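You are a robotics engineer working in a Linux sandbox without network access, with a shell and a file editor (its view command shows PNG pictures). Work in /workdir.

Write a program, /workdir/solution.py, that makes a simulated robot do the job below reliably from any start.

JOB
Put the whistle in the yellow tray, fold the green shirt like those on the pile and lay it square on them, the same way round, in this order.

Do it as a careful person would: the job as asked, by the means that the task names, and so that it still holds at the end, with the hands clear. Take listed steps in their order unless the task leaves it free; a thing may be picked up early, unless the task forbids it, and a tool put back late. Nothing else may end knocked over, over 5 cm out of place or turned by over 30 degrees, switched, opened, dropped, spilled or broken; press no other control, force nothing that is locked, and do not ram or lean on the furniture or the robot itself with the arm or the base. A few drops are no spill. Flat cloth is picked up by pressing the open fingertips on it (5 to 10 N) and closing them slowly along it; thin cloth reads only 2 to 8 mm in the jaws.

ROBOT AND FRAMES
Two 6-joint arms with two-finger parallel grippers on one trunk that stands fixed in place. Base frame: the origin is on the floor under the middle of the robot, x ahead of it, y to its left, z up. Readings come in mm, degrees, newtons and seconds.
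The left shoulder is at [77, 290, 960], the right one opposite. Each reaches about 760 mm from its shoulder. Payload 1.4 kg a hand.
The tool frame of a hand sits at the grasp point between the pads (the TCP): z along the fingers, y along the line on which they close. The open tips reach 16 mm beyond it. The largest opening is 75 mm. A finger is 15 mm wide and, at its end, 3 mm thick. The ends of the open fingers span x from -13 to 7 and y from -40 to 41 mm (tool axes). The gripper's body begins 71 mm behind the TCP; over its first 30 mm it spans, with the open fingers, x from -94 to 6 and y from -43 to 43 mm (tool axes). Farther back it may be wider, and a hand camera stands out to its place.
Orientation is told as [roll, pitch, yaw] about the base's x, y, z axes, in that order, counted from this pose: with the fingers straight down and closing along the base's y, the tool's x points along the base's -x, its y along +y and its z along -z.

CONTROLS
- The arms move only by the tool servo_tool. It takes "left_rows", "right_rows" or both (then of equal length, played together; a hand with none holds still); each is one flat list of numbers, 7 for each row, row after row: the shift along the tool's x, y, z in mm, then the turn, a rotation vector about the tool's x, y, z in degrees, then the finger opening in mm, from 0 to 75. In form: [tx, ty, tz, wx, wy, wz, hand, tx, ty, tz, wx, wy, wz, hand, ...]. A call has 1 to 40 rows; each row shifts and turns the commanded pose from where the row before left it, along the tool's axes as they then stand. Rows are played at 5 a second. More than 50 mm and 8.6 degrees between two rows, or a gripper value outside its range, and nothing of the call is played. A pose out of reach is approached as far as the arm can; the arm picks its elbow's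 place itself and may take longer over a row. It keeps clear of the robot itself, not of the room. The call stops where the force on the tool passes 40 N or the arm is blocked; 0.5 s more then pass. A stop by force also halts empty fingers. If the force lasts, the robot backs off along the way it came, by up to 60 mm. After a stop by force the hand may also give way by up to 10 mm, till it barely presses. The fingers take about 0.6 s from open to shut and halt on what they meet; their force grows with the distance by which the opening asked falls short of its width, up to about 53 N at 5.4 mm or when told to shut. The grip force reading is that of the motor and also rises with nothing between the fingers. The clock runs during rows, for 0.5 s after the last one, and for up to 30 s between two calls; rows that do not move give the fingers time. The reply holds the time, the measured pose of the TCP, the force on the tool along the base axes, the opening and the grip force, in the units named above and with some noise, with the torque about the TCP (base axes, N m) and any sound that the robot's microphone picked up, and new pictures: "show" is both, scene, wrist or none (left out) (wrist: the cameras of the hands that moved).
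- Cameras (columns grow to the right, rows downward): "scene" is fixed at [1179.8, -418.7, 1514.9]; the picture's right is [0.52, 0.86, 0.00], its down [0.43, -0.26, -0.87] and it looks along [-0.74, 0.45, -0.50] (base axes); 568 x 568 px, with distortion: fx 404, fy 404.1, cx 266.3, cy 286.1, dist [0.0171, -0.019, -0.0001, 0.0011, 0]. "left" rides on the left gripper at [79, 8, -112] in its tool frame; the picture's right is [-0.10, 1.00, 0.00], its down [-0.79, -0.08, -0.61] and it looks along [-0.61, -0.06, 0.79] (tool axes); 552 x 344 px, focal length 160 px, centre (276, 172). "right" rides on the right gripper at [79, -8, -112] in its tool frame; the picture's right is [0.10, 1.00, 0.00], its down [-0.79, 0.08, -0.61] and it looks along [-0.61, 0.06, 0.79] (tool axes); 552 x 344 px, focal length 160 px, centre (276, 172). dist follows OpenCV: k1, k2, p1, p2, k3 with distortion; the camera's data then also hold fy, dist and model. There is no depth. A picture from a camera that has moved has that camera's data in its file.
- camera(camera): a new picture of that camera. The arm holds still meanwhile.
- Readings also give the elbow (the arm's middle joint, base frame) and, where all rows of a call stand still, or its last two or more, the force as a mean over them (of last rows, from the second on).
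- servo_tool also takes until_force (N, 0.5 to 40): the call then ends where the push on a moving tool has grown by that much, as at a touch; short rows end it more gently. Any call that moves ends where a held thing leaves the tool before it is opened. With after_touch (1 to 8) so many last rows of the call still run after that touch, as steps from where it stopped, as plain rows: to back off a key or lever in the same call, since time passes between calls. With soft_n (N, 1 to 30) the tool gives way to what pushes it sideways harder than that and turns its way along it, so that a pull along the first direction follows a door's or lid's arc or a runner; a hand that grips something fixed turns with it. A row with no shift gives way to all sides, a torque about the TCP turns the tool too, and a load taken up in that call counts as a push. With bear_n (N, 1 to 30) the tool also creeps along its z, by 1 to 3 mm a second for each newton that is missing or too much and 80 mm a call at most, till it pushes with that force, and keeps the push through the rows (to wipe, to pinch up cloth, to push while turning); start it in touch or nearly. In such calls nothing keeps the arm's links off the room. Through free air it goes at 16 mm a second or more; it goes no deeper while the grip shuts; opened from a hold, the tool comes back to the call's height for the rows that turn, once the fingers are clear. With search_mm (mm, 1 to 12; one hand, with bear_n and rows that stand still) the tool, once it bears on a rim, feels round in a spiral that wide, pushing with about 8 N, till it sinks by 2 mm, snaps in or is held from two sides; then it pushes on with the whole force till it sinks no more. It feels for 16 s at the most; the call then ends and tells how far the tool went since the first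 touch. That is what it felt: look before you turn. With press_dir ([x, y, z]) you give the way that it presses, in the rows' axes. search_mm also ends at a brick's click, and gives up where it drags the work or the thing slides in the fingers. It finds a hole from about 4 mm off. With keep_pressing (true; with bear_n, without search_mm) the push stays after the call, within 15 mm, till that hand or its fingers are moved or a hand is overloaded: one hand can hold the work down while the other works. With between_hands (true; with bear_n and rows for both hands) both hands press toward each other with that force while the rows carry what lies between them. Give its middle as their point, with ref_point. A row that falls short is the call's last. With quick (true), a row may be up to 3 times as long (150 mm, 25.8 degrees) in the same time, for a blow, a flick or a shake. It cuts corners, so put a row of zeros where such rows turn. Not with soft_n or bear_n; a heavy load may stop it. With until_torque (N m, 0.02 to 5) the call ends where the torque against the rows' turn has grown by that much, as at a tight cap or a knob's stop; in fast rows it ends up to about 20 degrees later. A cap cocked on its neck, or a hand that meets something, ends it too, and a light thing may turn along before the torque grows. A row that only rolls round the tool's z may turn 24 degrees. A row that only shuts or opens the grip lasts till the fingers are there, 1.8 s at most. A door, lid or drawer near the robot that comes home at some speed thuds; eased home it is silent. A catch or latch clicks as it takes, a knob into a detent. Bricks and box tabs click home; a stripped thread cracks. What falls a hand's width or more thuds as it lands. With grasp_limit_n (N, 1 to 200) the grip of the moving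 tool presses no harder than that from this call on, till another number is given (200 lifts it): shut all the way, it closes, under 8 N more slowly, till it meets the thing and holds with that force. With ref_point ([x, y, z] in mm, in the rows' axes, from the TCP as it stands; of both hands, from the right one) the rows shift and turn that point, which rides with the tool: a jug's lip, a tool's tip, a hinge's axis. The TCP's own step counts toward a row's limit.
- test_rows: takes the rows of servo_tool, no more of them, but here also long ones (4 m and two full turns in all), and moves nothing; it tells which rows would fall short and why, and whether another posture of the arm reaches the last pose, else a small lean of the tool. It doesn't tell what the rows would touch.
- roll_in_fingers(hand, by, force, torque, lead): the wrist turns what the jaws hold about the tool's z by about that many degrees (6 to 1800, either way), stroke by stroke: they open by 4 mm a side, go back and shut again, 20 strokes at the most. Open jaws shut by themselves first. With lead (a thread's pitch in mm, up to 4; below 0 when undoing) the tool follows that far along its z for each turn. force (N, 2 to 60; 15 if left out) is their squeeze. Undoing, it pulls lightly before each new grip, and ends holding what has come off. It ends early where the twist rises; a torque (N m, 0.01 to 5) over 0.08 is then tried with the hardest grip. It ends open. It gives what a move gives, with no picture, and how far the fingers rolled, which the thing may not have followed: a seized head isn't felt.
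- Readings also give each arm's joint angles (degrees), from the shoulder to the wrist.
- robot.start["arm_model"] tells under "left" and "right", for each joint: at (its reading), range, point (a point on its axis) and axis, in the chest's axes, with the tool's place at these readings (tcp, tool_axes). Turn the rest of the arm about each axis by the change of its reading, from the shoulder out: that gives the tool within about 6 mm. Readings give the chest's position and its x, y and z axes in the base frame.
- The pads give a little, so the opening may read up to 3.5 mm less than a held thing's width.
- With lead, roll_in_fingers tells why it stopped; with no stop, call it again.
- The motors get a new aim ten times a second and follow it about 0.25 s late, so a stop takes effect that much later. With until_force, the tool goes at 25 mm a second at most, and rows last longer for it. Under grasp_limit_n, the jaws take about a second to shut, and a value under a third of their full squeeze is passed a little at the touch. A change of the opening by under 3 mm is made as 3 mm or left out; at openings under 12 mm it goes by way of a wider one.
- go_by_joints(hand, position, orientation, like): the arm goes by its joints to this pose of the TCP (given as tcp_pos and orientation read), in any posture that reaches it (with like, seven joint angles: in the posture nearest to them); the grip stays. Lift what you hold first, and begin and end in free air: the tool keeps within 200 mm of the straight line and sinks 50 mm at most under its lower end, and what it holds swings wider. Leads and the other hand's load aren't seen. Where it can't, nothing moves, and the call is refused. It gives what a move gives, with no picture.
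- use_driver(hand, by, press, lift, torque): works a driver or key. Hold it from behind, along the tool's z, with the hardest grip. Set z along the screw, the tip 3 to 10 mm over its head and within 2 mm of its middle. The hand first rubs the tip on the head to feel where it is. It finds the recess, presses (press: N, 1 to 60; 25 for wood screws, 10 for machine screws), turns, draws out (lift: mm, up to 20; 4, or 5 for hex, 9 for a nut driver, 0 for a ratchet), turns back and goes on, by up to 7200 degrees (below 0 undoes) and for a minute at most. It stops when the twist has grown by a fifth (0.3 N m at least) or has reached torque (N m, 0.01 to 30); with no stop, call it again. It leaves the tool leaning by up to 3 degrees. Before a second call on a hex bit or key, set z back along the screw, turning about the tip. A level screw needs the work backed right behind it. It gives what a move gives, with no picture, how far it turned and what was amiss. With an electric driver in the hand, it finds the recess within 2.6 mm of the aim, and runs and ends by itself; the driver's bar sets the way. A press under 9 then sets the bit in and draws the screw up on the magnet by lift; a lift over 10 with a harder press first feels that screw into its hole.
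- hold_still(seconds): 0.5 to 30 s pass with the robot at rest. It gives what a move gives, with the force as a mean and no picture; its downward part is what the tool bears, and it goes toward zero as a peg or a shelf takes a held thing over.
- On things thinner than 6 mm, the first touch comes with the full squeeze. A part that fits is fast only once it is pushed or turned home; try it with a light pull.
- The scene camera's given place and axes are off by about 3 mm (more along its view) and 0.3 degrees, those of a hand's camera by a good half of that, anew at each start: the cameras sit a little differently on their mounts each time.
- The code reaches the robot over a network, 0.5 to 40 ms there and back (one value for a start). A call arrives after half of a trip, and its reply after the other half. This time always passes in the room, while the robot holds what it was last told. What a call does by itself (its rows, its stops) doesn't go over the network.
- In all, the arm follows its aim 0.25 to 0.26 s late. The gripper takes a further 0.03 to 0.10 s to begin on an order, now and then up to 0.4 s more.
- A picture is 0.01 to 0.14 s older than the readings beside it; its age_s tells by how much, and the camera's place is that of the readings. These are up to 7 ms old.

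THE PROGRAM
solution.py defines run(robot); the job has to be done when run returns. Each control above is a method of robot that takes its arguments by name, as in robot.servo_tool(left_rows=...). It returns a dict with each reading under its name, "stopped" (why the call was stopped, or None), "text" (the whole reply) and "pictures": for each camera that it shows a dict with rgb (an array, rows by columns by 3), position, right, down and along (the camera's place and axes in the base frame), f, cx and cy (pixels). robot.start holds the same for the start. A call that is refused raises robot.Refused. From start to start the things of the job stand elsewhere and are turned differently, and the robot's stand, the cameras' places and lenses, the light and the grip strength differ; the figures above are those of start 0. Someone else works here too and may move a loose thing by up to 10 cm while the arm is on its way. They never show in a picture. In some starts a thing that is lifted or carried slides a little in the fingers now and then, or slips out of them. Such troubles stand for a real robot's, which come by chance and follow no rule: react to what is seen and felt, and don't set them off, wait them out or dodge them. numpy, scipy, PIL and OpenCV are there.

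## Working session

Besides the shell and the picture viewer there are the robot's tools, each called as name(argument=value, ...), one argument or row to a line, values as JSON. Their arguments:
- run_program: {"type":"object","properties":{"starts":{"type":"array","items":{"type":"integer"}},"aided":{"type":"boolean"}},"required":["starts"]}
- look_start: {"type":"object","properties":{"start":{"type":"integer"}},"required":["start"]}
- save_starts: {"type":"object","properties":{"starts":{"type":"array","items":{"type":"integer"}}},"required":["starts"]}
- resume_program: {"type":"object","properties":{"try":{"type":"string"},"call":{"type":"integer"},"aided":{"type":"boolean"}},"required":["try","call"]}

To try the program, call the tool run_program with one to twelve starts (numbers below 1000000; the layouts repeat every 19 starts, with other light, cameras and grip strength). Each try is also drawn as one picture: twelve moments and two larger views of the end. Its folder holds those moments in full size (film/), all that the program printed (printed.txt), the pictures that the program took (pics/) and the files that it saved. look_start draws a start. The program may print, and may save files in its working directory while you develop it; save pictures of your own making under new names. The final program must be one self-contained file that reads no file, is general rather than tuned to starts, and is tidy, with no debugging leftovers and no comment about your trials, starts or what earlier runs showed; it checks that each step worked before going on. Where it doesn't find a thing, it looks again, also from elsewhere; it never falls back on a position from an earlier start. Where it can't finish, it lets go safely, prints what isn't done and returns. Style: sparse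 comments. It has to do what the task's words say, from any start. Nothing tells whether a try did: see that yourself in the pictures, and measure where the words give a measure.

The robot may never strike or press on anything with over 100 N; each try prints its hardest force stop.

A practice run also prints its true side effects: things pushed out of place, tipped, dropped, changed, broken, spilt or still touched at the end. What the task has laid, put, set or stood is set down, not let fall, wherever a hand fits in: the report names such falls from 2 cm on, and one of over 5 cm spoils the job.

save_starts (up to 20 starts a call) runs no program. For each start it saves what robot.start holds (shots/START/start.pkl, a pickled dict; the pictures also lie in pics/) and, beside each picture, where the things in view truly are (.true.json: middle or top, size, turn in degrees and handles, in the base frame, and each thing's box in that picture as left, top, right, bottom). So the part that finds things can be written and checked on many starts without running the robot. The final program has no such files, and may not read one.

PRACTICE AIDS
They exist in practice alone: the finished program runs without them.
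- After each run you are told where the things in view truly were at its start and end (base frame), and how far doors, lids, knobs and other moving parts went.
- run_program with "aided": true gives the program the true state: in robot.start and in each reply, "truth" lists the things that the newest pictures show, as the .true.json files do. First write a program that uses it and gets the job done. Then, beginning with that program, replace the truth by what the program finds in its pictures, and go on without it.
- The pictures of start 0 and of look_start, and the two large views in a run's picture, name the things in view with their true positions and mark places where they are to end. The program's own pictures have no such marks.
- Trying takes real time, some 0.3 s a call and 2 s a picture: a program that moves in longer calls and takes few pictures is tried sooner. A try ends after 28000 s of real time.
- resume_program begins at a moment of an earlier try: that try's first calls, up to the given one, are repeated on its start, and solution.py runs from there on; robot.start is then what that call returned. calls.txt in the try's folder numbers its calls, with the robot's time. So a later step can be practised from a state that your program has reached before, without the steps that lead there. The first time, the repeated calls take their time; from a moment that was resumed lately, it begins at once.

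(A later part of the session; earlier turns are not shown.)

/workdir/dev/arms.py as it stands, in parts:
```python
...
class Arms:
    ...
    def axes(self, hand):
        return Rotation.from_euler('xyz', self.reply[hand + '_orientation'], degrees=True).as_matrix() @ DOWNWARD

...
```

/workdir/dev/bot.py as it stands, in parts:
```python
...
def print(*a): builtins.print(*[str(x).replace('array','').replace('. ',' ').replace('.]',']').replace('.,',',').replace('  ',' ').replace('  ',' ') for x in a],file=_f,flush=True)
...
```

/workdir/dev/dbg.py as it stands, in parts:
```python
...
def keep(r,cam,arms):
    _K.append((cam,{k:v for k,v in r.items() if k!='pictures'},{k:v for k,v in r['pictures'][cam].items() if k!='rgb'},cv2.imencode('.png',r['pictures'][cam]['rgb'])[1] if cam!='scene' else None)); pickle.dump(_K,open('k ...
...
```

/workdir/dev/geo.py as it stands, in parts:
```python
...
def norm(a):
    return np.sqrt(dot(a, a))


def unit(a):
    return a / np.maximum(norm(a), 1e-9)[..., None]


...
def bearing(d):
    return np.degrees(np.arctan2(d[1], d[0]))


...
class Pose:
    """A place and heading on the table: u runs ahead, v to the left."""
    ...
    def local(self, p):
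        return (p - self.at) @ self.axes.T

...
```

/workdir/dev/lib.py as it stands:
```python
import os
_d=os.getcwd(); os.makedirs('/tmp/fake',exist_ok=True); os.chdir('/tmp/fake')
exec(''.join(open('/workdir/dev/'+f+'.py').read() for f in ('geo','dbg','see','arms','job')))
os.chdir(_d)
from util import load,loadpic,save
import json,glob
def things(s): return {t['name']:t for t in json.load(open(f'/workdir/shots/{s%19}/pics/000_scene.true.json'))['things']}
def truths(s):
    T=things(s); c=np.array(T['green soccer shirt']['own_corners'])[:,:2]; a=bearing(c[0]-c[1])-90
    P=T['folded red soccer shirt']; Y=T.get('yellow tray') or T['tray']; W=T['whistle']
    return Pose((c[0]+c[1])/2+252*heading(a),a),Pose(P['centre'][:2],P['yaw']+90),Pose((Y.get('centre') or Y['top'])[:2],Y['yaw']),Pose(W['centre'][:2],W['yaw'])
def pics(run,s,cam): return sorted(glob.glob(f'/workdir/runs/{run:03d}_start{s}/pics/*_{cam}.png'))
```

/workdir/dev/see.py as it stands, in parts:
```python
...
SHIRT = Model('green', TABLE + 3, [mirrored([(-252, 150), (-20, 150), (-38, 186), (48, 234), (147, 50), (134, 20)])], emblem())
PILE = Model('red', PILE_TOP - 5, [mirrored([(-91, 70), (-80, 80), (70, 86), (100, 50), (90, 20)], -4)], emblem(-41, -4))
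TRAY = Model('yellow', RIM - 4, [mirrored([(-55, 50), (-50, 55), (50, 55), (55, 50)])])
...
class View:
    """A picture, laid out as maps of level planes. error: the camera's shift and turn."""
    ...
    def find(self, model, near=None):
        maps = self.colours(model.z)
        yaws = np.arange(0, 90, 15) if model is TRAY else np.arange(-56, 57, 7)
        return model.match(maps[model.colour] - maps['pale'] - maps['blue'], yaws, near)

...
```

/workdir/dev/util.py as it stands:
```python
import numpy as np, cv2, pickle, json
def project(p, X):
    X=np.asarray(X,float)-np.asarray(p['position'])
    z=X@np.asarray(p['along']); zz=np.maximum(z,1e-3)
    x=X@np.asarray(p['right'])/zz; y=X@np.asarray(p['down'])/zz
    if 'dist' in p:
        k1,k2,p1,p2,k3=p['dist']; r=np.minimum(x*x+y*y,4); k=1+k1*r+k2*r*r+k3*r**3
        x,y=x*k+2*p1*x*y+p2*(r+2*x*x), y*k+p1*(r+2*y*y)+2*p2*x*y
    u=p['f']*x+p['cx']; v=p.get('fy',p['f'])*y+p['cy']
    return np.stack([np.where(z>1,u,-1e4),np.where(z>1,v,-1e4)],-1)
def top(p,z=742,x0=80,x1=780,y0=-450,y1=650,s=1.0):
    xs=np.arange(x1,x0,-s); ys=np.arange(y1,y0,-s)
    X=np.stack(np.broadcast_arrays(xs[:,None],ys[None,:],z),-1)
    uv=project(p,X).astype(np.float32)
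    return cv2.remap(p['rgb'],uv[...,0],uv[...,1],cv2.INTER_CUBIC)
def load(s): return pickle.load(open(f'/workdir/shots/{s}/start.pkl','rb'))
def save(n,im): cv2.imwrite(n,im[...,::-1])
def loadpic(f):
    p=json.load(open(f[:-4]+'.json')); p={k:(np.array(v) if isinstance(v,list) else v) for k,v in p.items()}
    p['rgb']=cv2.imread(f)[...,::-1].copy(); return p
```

View /workdir/dev/t.png

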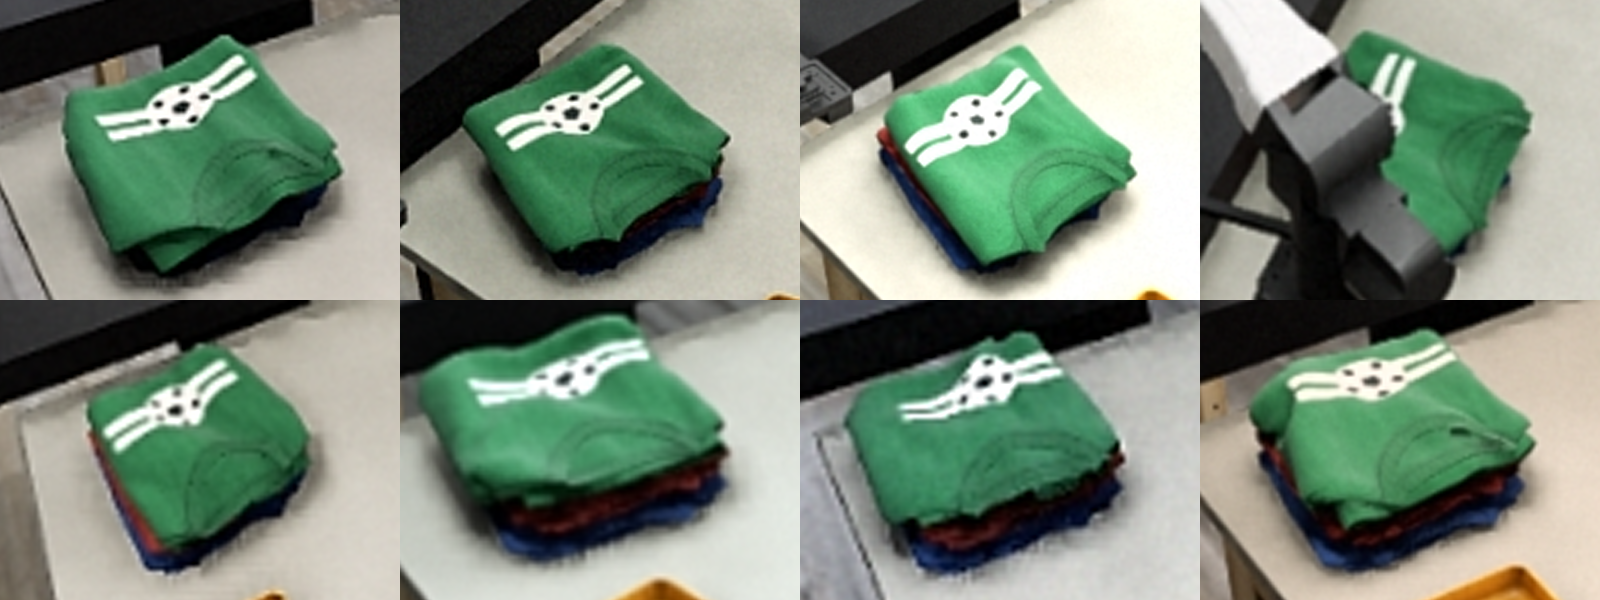

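```bash
cd /workdir/dev; python - <<'E'
exec(open('lib.py').read())
import pickle
for s in (0,2,5,8,10,11,16,18):
    K=pickle.load(open(f'/workdir/runs/012_start{s}/keep.pkl','rb'))
    T={t['name']:t for t in K[-1][1]['truth']}
    P=T.get('folded red soccer shirt') or things(s)['folded red soccer shirt']; p=Pose(P['centre'][:2],P['yaw']+90); g=T['green soccer shirt']
    c=np.array(g['corners']); print(s,p,'centre',p.local(np.array(g['centre'][:2])),g['centre'][2],'corners',*p.local(c[:,:2]),c[:,2],'neck',p.local(np.array(g['neck'][:2])),g['top_z'],g['lies_open'])
for s in range(19):
    sh,p,t,w=truths(s); pic=load(s)['pictures']['scene'] if 0 else pickle.load(open(f'/workdir/shots/{s}/start.pkl','rb'))['pictures']['scene']
    d=pic['position']-[*p.at,780]
    print(s,'shirt',sh,'pile',p,'tray',t,'wh',w,'az %.0f el %.0f'%(bearing(d)-p.yaw,np.degrees(np.arctan2(d[2],norm(d[:2])))),'mm/px %.1f'%(norm(d)/pic['f']))
E
```

```text
0 (301 -147 5d f1.00) centre [  3. -10.] 792.0 corners [102.  76.] [-81.  67.] [-87. -80.] [  77. -112.] [784. 818. 811. 776.] neck [98.  4.] 819.0 0.3
2 (296 -81 -16d f1.00) centre [ -4. -13.] 793.0 corners [-85.  54.] [ -86. -100.] [  84. -102.] [68. 90.] [807. 803. 785. 792.] neck [91. -6.] 822.0 0.29
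5 (300 -186 -5d f1.00) centre [13. -3.] 793.0 corners [-69.  78.] [-74. -76.] [111. -89.] [112.  69.] [813. 802. 789. 787.] neck [110.  -0.] 820.0 0.27
8 (272 -139 -6d f1.00) centre [ 5. -4.] 794.0 corners [-73.  84.] [-61. -93.] [  91. -100.] [103.  78.] [804. 804. 794. 798.] neck [101.   8.] 823.0 0.3
10 (284 -88 13d f1.00) centre [5. 1.] 797.0 corners [101.  75.] [-77.  67.] [-87. -67.] [ 95. -67.] [796. 793. 807. 779.] neck [99.  4.] 824.0 0.26
11 (297 -85 -4d f1.00) centre [-16. -13.] 793.0 corners [-89.  63.] [-101.  -97.] [ 84. -79.] [85. 75.] [798. 792. 787. 784.] neck [82. -4.] 822.0 0.29
16 (285 -128 5d f1.00) centre [-18.  -8.] 792.0 corners [82. 78.] [-90.  70.] [-119.  -77.] [ 67. -87.] [801. 801. 780. 783.] neck [81.  2.] 818.0 0.29
18 (313 -219 0d f1.00) centre [-12.   1.] 795.0 corners [84. 84.] [-97.  82.] [-74. -85.] [ 88. -81.] [791. 805. 794. 785.] neck [80. 10.] 829.0 0.27
0 shirt (462 233 -4d f1.00) pile (301 -147 5d f1.00) tray (574 -224 -87d f1.00) wh (573 -120 -167d f1.00) az -22 el 39 mm/px 2.9
1 shirt (434 199 -2d f1.00) pile (284 -223 7d f1.00) tray (515 -239 -91d f1.00) wh (591 -101 -58d f1.00) az -6 el 31 mm/px 4.6
2 shirt (422 297 0d f1.00) pile (296 -81 -16d f1.00) tray (575 -148 -73d f1.00) wh (489 -19 -124d f1.00) az -28 el 44 mm/px 2.6
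3 shirt (469 262 14d f1.00) pile (292 -154 -1d f1.00) tray (623 -126 -118d f1.00) wh (494 -65 34d f1.00) az -11 el 56 mm/px 3.4
4 shirt (469 169 8d f1.00) pile (354 -232 4d f1.00) tray (568 -321 -84d f1.00) wh (529 -203 38d f1.00) az -42 el 64 mm/px 3.6
5 shirt (447 192 -1d f1.00) pile (299 -187 -6d f1.00) tray (552 -244 -86d f1.00) wh (586 -102 -101d f1.00) az -34 el 44 mm/px 2.1
6 shirt (443 197 3d f1.00) pile (284 -210 4d f1.00) tray (584 -145 -117d f1.00) wh (392 -68 -157d f1.00) az -5 el 38 mm/px 4.1
7 shirt (481 134 3d f1.00) pile (311 -252 4d f1.00) tray (604 -303 -79d f1.00) wh (488 -174 -104d f1.00) az -30 el 60 mm/px 3.6
8 shirt (465 201 20d f1.00) pile (272 -139 -6d f1.00) tray (558 -276 -90d f1.00) wh (560 -67 -17d f1.00) az -62 el 53 mm/px 3.3
9 shirt (431 280 5d f1.00) pile (291 -79 17d f1.00) tray (529 -114 -104d f1.00) wh (534 32 8d f1.00) az -20 el 55 mm/px 4.0
10 shirt (485 303 11d f1.00) pile (284 -88 13d f1.00) tray (516 -105 -86d f1.00) wh (628 13 -18d f1.00) az -10 el 55 mm/px 4.4
11 shirt (446 289 3d f1.00) pile (297 -85 -4d f1.00) tray (538 -165 -78d f1.00) wh (589 6 -17d f1.00) az -19 el 32 mm/px 3.1
12 shirt (492 233 3d f1.00) pile (319 -176 -3d f1.00) tray (663 -154 -75d f1.00) wh (492 -128 -102d f1.00) az -3 el 36 mm/px 4.0
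13 shirt (518 257 8d f1.00) pile (335 -110 -2d f1.00) tray (640 -194 -90d f1.00) wh (524 -142 125d f1.00) az 38 el 28 mm/px 8.5
14 shirt (481 143 3d f1.00) pile (315 -189 1d f1.00) tray (540 -295 -78d f1.00) wh (552 -174 -25d f1.00) az -2 el 41 mm/px 4.5
15 shirt (450 102 1d f1.00) pile (273 -266 -6d f1.00) tray (629 -235 -67d f1.00) wh (508 -174 76d f1.00) az -24 el 58 mm/px 3.2
16 shirt (427 263 3d f1.00) pile (283 -130 4d f1.00) tray (597 -139 -114d f1.00) wh (478 -6 -48d f1.00) az -14 el 38 mm/px 4.0
17 shirt (441 228 2d f1.00) pile (301 -177 -1d f1.00) tray (563 -209 -81d f1.00) wh (543 -62 -63d f1.00) az 6 el 31 mm/px 4.9
18 shirt (450 198 16d f1.00) pile (313 -219 0d f1.00) tray (540 -261 -92d f1.00) wh (634 -24 161d f1.00) az -24 el 34 mm/px 2.5
```

```bash
cd /workdir/dev; cat > /tmp/a.py <<'E'
exec(open('lib.py').read())
import pickle
for z in (775,781):
  PILE.z=z; out=[]
  for s in range(19):
    sh,p,t,w=truths(s); pic=pickle.load(open(f'/workdir/shots/{s}/start.pkl','rb'))['pictures']['scene']
    v=View(pic); a,b,c=v.find(SHIRT),v.find(PILE),v.find(TRAY)
    d=pic['position']-[*p.at,780]; tn=d[2]/norm(d[:2]); e=unit(d[:2])
    rel=(b.at-p.at)-((a.at-sh.at)+(c.at-t.at))/2
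    out.append((rel@p.axes.T).tolist()+[rel@e*tn,b.yaw-p.yaw,100*b.fit,100*a.fit,100*c.fit,1/tn*10])
    if z==781: print(s,a.at-sh.at,b.at-p.at,c.at-t.at,np.array(out[-1]))
  out=np.array(out); print(z,out.mean(0).round(1).tolist(),out.std(0).round(1).tolist())
E
python /tmp/a.py
```

```text
Traceback (most recent call last):
  File "/tmp/a.py", line 1, in <module>
    exec(open('lib.py').read())
    ~~~~^^^^^^^^^^^^^^^^^^^^^^^
  File "<string>", line 5, in <module>
ModuleNotFoundError: No module named 'util'
```

```bash
cd /workdir/dev; python - < /tmp/a.py
```

```text
775 [-3.8, 0.4, -2.7, -0.2, 54.3, 71.2, 75.2, 11.2] [5.3, 1.8, 2.9, 1.1, 12.4, 5.0, 9.9, 4.2]
0 [ 6. -1.] [15. -5.] [12.  0.] [ 5. -5.  6. -2. 49. 76. 78. 13.]
1 [2. 1.] [4. 3.] [21.  1.] [-7.  3. -4. -2. 40. 67. 62. 17.]
2 [ 6. -3.] [10. -9.] [  7. -10.] [ 4. -1.  4.  2. 56. 74. 78. 10.]
3 [1. 0.] [ 8. -2.] [ 5. -2.] [ 5. -1.  7.  0. 66. 70. 82.  7.]
4 [3. 1.] [ 4. -2.] [ 4. -1.] [ 0. -2.  3.  0. 72. 71. 87.  5.]
5 [  3. -10.] [  9. -13.] [  4. -10.] [ 6. -2.  6. -0. 54. 70. 86. 10.]
6 [ 5. -5.] [10. -4.] [ 8. -3.] [ 3. -0.  3. -0. 53. 75. 74. 13.]
7 [-1. -2.] [ 3. -6.] [ 2. -5.] [ 2. -3.  6. -0. 70. 73. 87.  6.]
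8 [-9. -1.] [-6. -7.] [-8. -6.] [ 3. -3.  5. -0. 67. 61. 80.  8.]
9 [-11. -14.] [ -7. -13.] [ -9. -14.] [ 3.  0.  4. -0. 63. 67. 84.  7.]
10 [-3. -1.] [ 2. -2.] [ 2. -1.] [ 2. -2.  3.  1. 64. 76. 82.  7.]
11 [-22.   7.] [-17.  -1.] [-18.   1.] [ 3. -5.  3. -2. 44. 71. 59. 16.]
12 [-10.  -1.] [-7. -2.] [-5. -6.] [ 0.  2.  0. -0. 44. 75. 73. 14.]
13 [ -8. -15.] [-9. -6.] [ 4. -6.] [-7.  4. -1.  0. 24. 57. 52. 19.]
14 [-7.  9.] [1. 9.] [2. 9.] [ 3. -0.  3.  1. 48. 74. 71. 11.]
15 [ -4. -12.] [ -1. -12.] [ -3. -11.] [ 3. -0.  4. -0. 68. 74. 86.  6.]
16 [-9. -3.] [-1. -6.] [-3. -3.] [ 5. -3.  4. -0. 50. 77. 71. 13.]
17 [-9. -4.] [-3.  1.] [-5. -3.] [ 4.  4.  3.  2. 39. 73. 65. 17.]
18 [-4. -8.] [  3. -11.] [-6. -7.] [ 8. -3.  6.  2. 44. 71. 72. 15.]
781 [2.4, -1.0, 3.3, 0.0, 53.4, 71.2, 75.2, 11.2] [3.7, 2.7, 2.7, 1.1, 12.4, 5.0, 9.9, 4.2]
```

```bash
cd /workdir; grep -h "TEXT\|PLAN" runs/012_start*/log.txt | cut -c1-200; tail -12 runs/012_start2/calls.txt | cut -c1-200; head -12 runs/012_start2/log.txt; grep -h "grasp\|seen\|tray\|calib\|map-" runs/012_start*/log.txt | cut -c1-160
```

```text
t21 PLAN gap 473 {'right': ([0, 0, 0, 0, 0, 0, 0, 0, 5])} {'right': ([542, -164, 756])}
t95 TEXT stopped in row 10 (right hand): the held thing left the tool; the commanded pose is now the measured one
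t94 TEXT stopped in row 8 (right hand): the held thing left the tool; the commanded pose is now the measured one
t95 PLAN gap 17 {} {'left': ([387, 209, 788]), 'right': ([276, 145, 756])}
t214 TEXT the left forearm leant on something, up to 8 N
t105 PLAN gap 18 {} {'left': ([385, 217, 788]), 'right': ([278, 151, 756])}
69 188.9 s servo_tool
70 193.4 s servo_tool
71 198.4 s servo_tool
72 199.5 s servo_tool
73 204.8 s servo_tool
74 209.3 s servo_tool
75 211.0 s servo_tool
76 212.2 s servo_tool
77 213.5 s servo_tool
78 216.5 s servo_tool
79 216.5 s camera
80 221.1 s servo_tool
t6 calib left 141 [8 -3 -2 2 -0 -1] [-9 -0 1]
t6 calib right 180 [17 -3 5 -3 -0 4] [-13 8 -1]
t6 map (417 298 1d f0.75) (291 -82 -14d f0.57) (571 -152 20d f0.77)
t6 map-truth [-5 1] [-5 -1]
t6 grasp (490 -15 -102d f0.81) 16.0 right [18 -4 78] [14 -12 50] False
t11 seen (492 -3 -109d f0.81)
t16 grasped [490 -10 746] [18 -3 78] 21.5
t19 tray (570 -150 19d f0.78) (574 -146 14d f0.58) [569 -150 793] 21.5
t47 pinch right [-0 0 11] [-1 0 7] [-2 3 6] [21 -0 88] c13 w 4.1
t62 pinch left [1 -1 9] [-0 -0 -3] [2 3 -4] [1 -1 -89] c8 w 3.8
t74 release 3.8 3.8
t83 half (348 186 31d f0.63)
t7 calib left 140 [1 9 8 -2 -0 1] [-1 -6 -7]
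t7 calib right 173 [11 -5 5 -1 1 -0] [-9 7 -3]
t7 map-truth [1 0] [2 -0]
t7 grasp (581 -121 -160d f0.83) 10.0 right [8 -21 20] [8 -21 20] False
t13 seen (588 -115 -153d f0.77)
t18 grasped [582 -116 746] [8 -21 20] 22.0
t20 tray (574 -224 3d f0.79) (572 -220 4d f0.66) [574 -224 793] 22.0
t7 calib left 165 [-2 5 6 -2 2 -2] [5 2 -3]
t7 calib right 214 [0 -10 1 -1 1 1] [3 13 1]
t7 map-truth [1 7] [2 6]
t7 grasp (621 22 -2d f0.75) 41.8 left [-2 -40 -2] [-26 -31 -40] False
t13 seen (630 7 -6d f0.84)
t17 grasped [621 9 749] [-2 -41 -3] 21.8
t20 tray (522 -100 6d f0.82) (516 -106 7d f0.46) [521 -101 795] 21.8
t8 calib left 136 [-23 11 5 -1 0 -0] [23 -9 -4]
t8 calib right 149 [-20 -1 14 -4 -1 1] [19 10 -9]
t8 map-truth [-1 8] [-4 4]
t8 grasp (591 11 -12d f0.75) 47.0 right [-10 -45 -12] [-0 -46 0] False
t14 seen (589 16 -5d f0.85)
t18 grasped [594 19 751] [-10 -46 -13] 22.4
t21 tray (542 -164 10d f0.60) (532 -166 8d f0.44) [544 -164 797] 22.4
t8 calib left 146 [-4 8 3 2 3 -4] [8 -6 1]
t8 calib right 199 [9 -9 3 -3 2 1] [-3 16 2]
t8 map-truth [-6 3] [-5 1]
t8 grasp (469 3 -27d f0.79) 22.1 right [-11 -21 -27] [-4 -24 -10] False
t14 seen (477 18 -30d f0.85)
t19 grasped [478 20 751] [-11 -22 -27] 21.4
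t22 tray (596 -136 68d f0.71) (598 -124 66d f0.52) [596 -134 798] 21.4
t7 calib left 135 [-4 -12 -2 -0 -1 1] [2 12 0]
t7 calib right 205 [3 -9 -5 0 2 4] [6 7 5]
t7 map-truth [0 1] [-5 4]
t7 grasp (641 -27 166d f0.81) 67.9 right [5 -44 6] [22 -38 30] False
t12 seen (665 -18 -178d f0.70)
t17 grasped [645 -16 751] [6 -45 6] 21.8
t21 tray (538 -260 -4d f0.72) (558 -246 -6d f0.43) [538 -261 798] 21.8
t6 calib left 141 [8 -3 -2 2 -0 -1] [-9 -0 1]
t6 calib right 180 [17 -3 5 -3 -0 4] [-13 8 -1]
t6 map-truth [-5 1] [-5 -1]
t6 grasp (490 -15 -102d f0.81) 16.0 right [18 -4 78] [14 -12 50] False
t11 seen (492 -3 -109d f0.81)
t16 grasped [490 -10 746] [18 -3 78] 21.5
t19 tray (570 -150 19d f0.78) (574 -146 14d f0.58) [569 -150 793] 21.5
t7 calib left 138 [4 -4 5 2 2 4] [2 -5 -4]
t7 calib right 215 [0 -9 -0 3 -2 -1] [-5 4 -5]
t7 map-truth [1 -11] [3 -10]
t7 grasp (588 -102 -81d f0.84) 71.1 right [37 -7 79] [29 -24 50] False
t13 seen (589 -105 -92d f0.70)
t18 grasped [590 -102 747] [37 -8 79] 6.0
t21 tray (554 -254 6d f0.82) (546 -256 2d f0.64) [556 -251 794] 6.0
t7 calib left 129 [-4 -7 0 -0 -0 3] [5 3 -0]
t7 calib right 192 [-2 -12 1 -0 1 0] [5 13 0]
t7 map-truth [-2 6] [-3 3]
t7 grasp (550 -59 -3d f0.74) 11.4 right [-1 -22 -3] [-0 -22 0] False
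t13 seen (554 -63 -2d f0.88)
t18 grasped [552 -64 745] [-1 -22 -3] 22.1
t21 tray (554 -274 0d f0.80) (556 -276 -1d f0.67) [554 -275 794] 22.1
```

```bash
cd /workdir/dev; ls ../runs/012_start5/pics | grep png | head -12; python - <<'E'
import glob,cv2,numpy as np
fs=sorted(glob.glob('/workdir/runs/012_start5/pics/*_right.png'))
ims=[cv2.resize(cv2.imread(f)[40:300,110:440],None,fx=1.6,fy=1.6,interpolation=cv2.INTER_CUBIC) for f in fs[2:4]]
fs=sorted(glob.glob('/workdir/runs/012_start18/pics/*_right.png'))
ims+=[cv2.resize(cv2.imread(f)[40:300,110:440],None,fx=1.6,fy=1.6,interpolation=cv2.INTER_CUBIC) for f in fs[2:4]]
cv2.imwrite('t.png',np.vstack([np.hstack(ims[:2]),np.hstack(ims[2:])]))
E
```

```text
000_left.png
000_right.png
000_scene.png
002_scene.png
005_left.png
006_right.png
007_scene.png
009_right.png
014_scene.png
016_right.png
025_scene.png
040_scene.png
```

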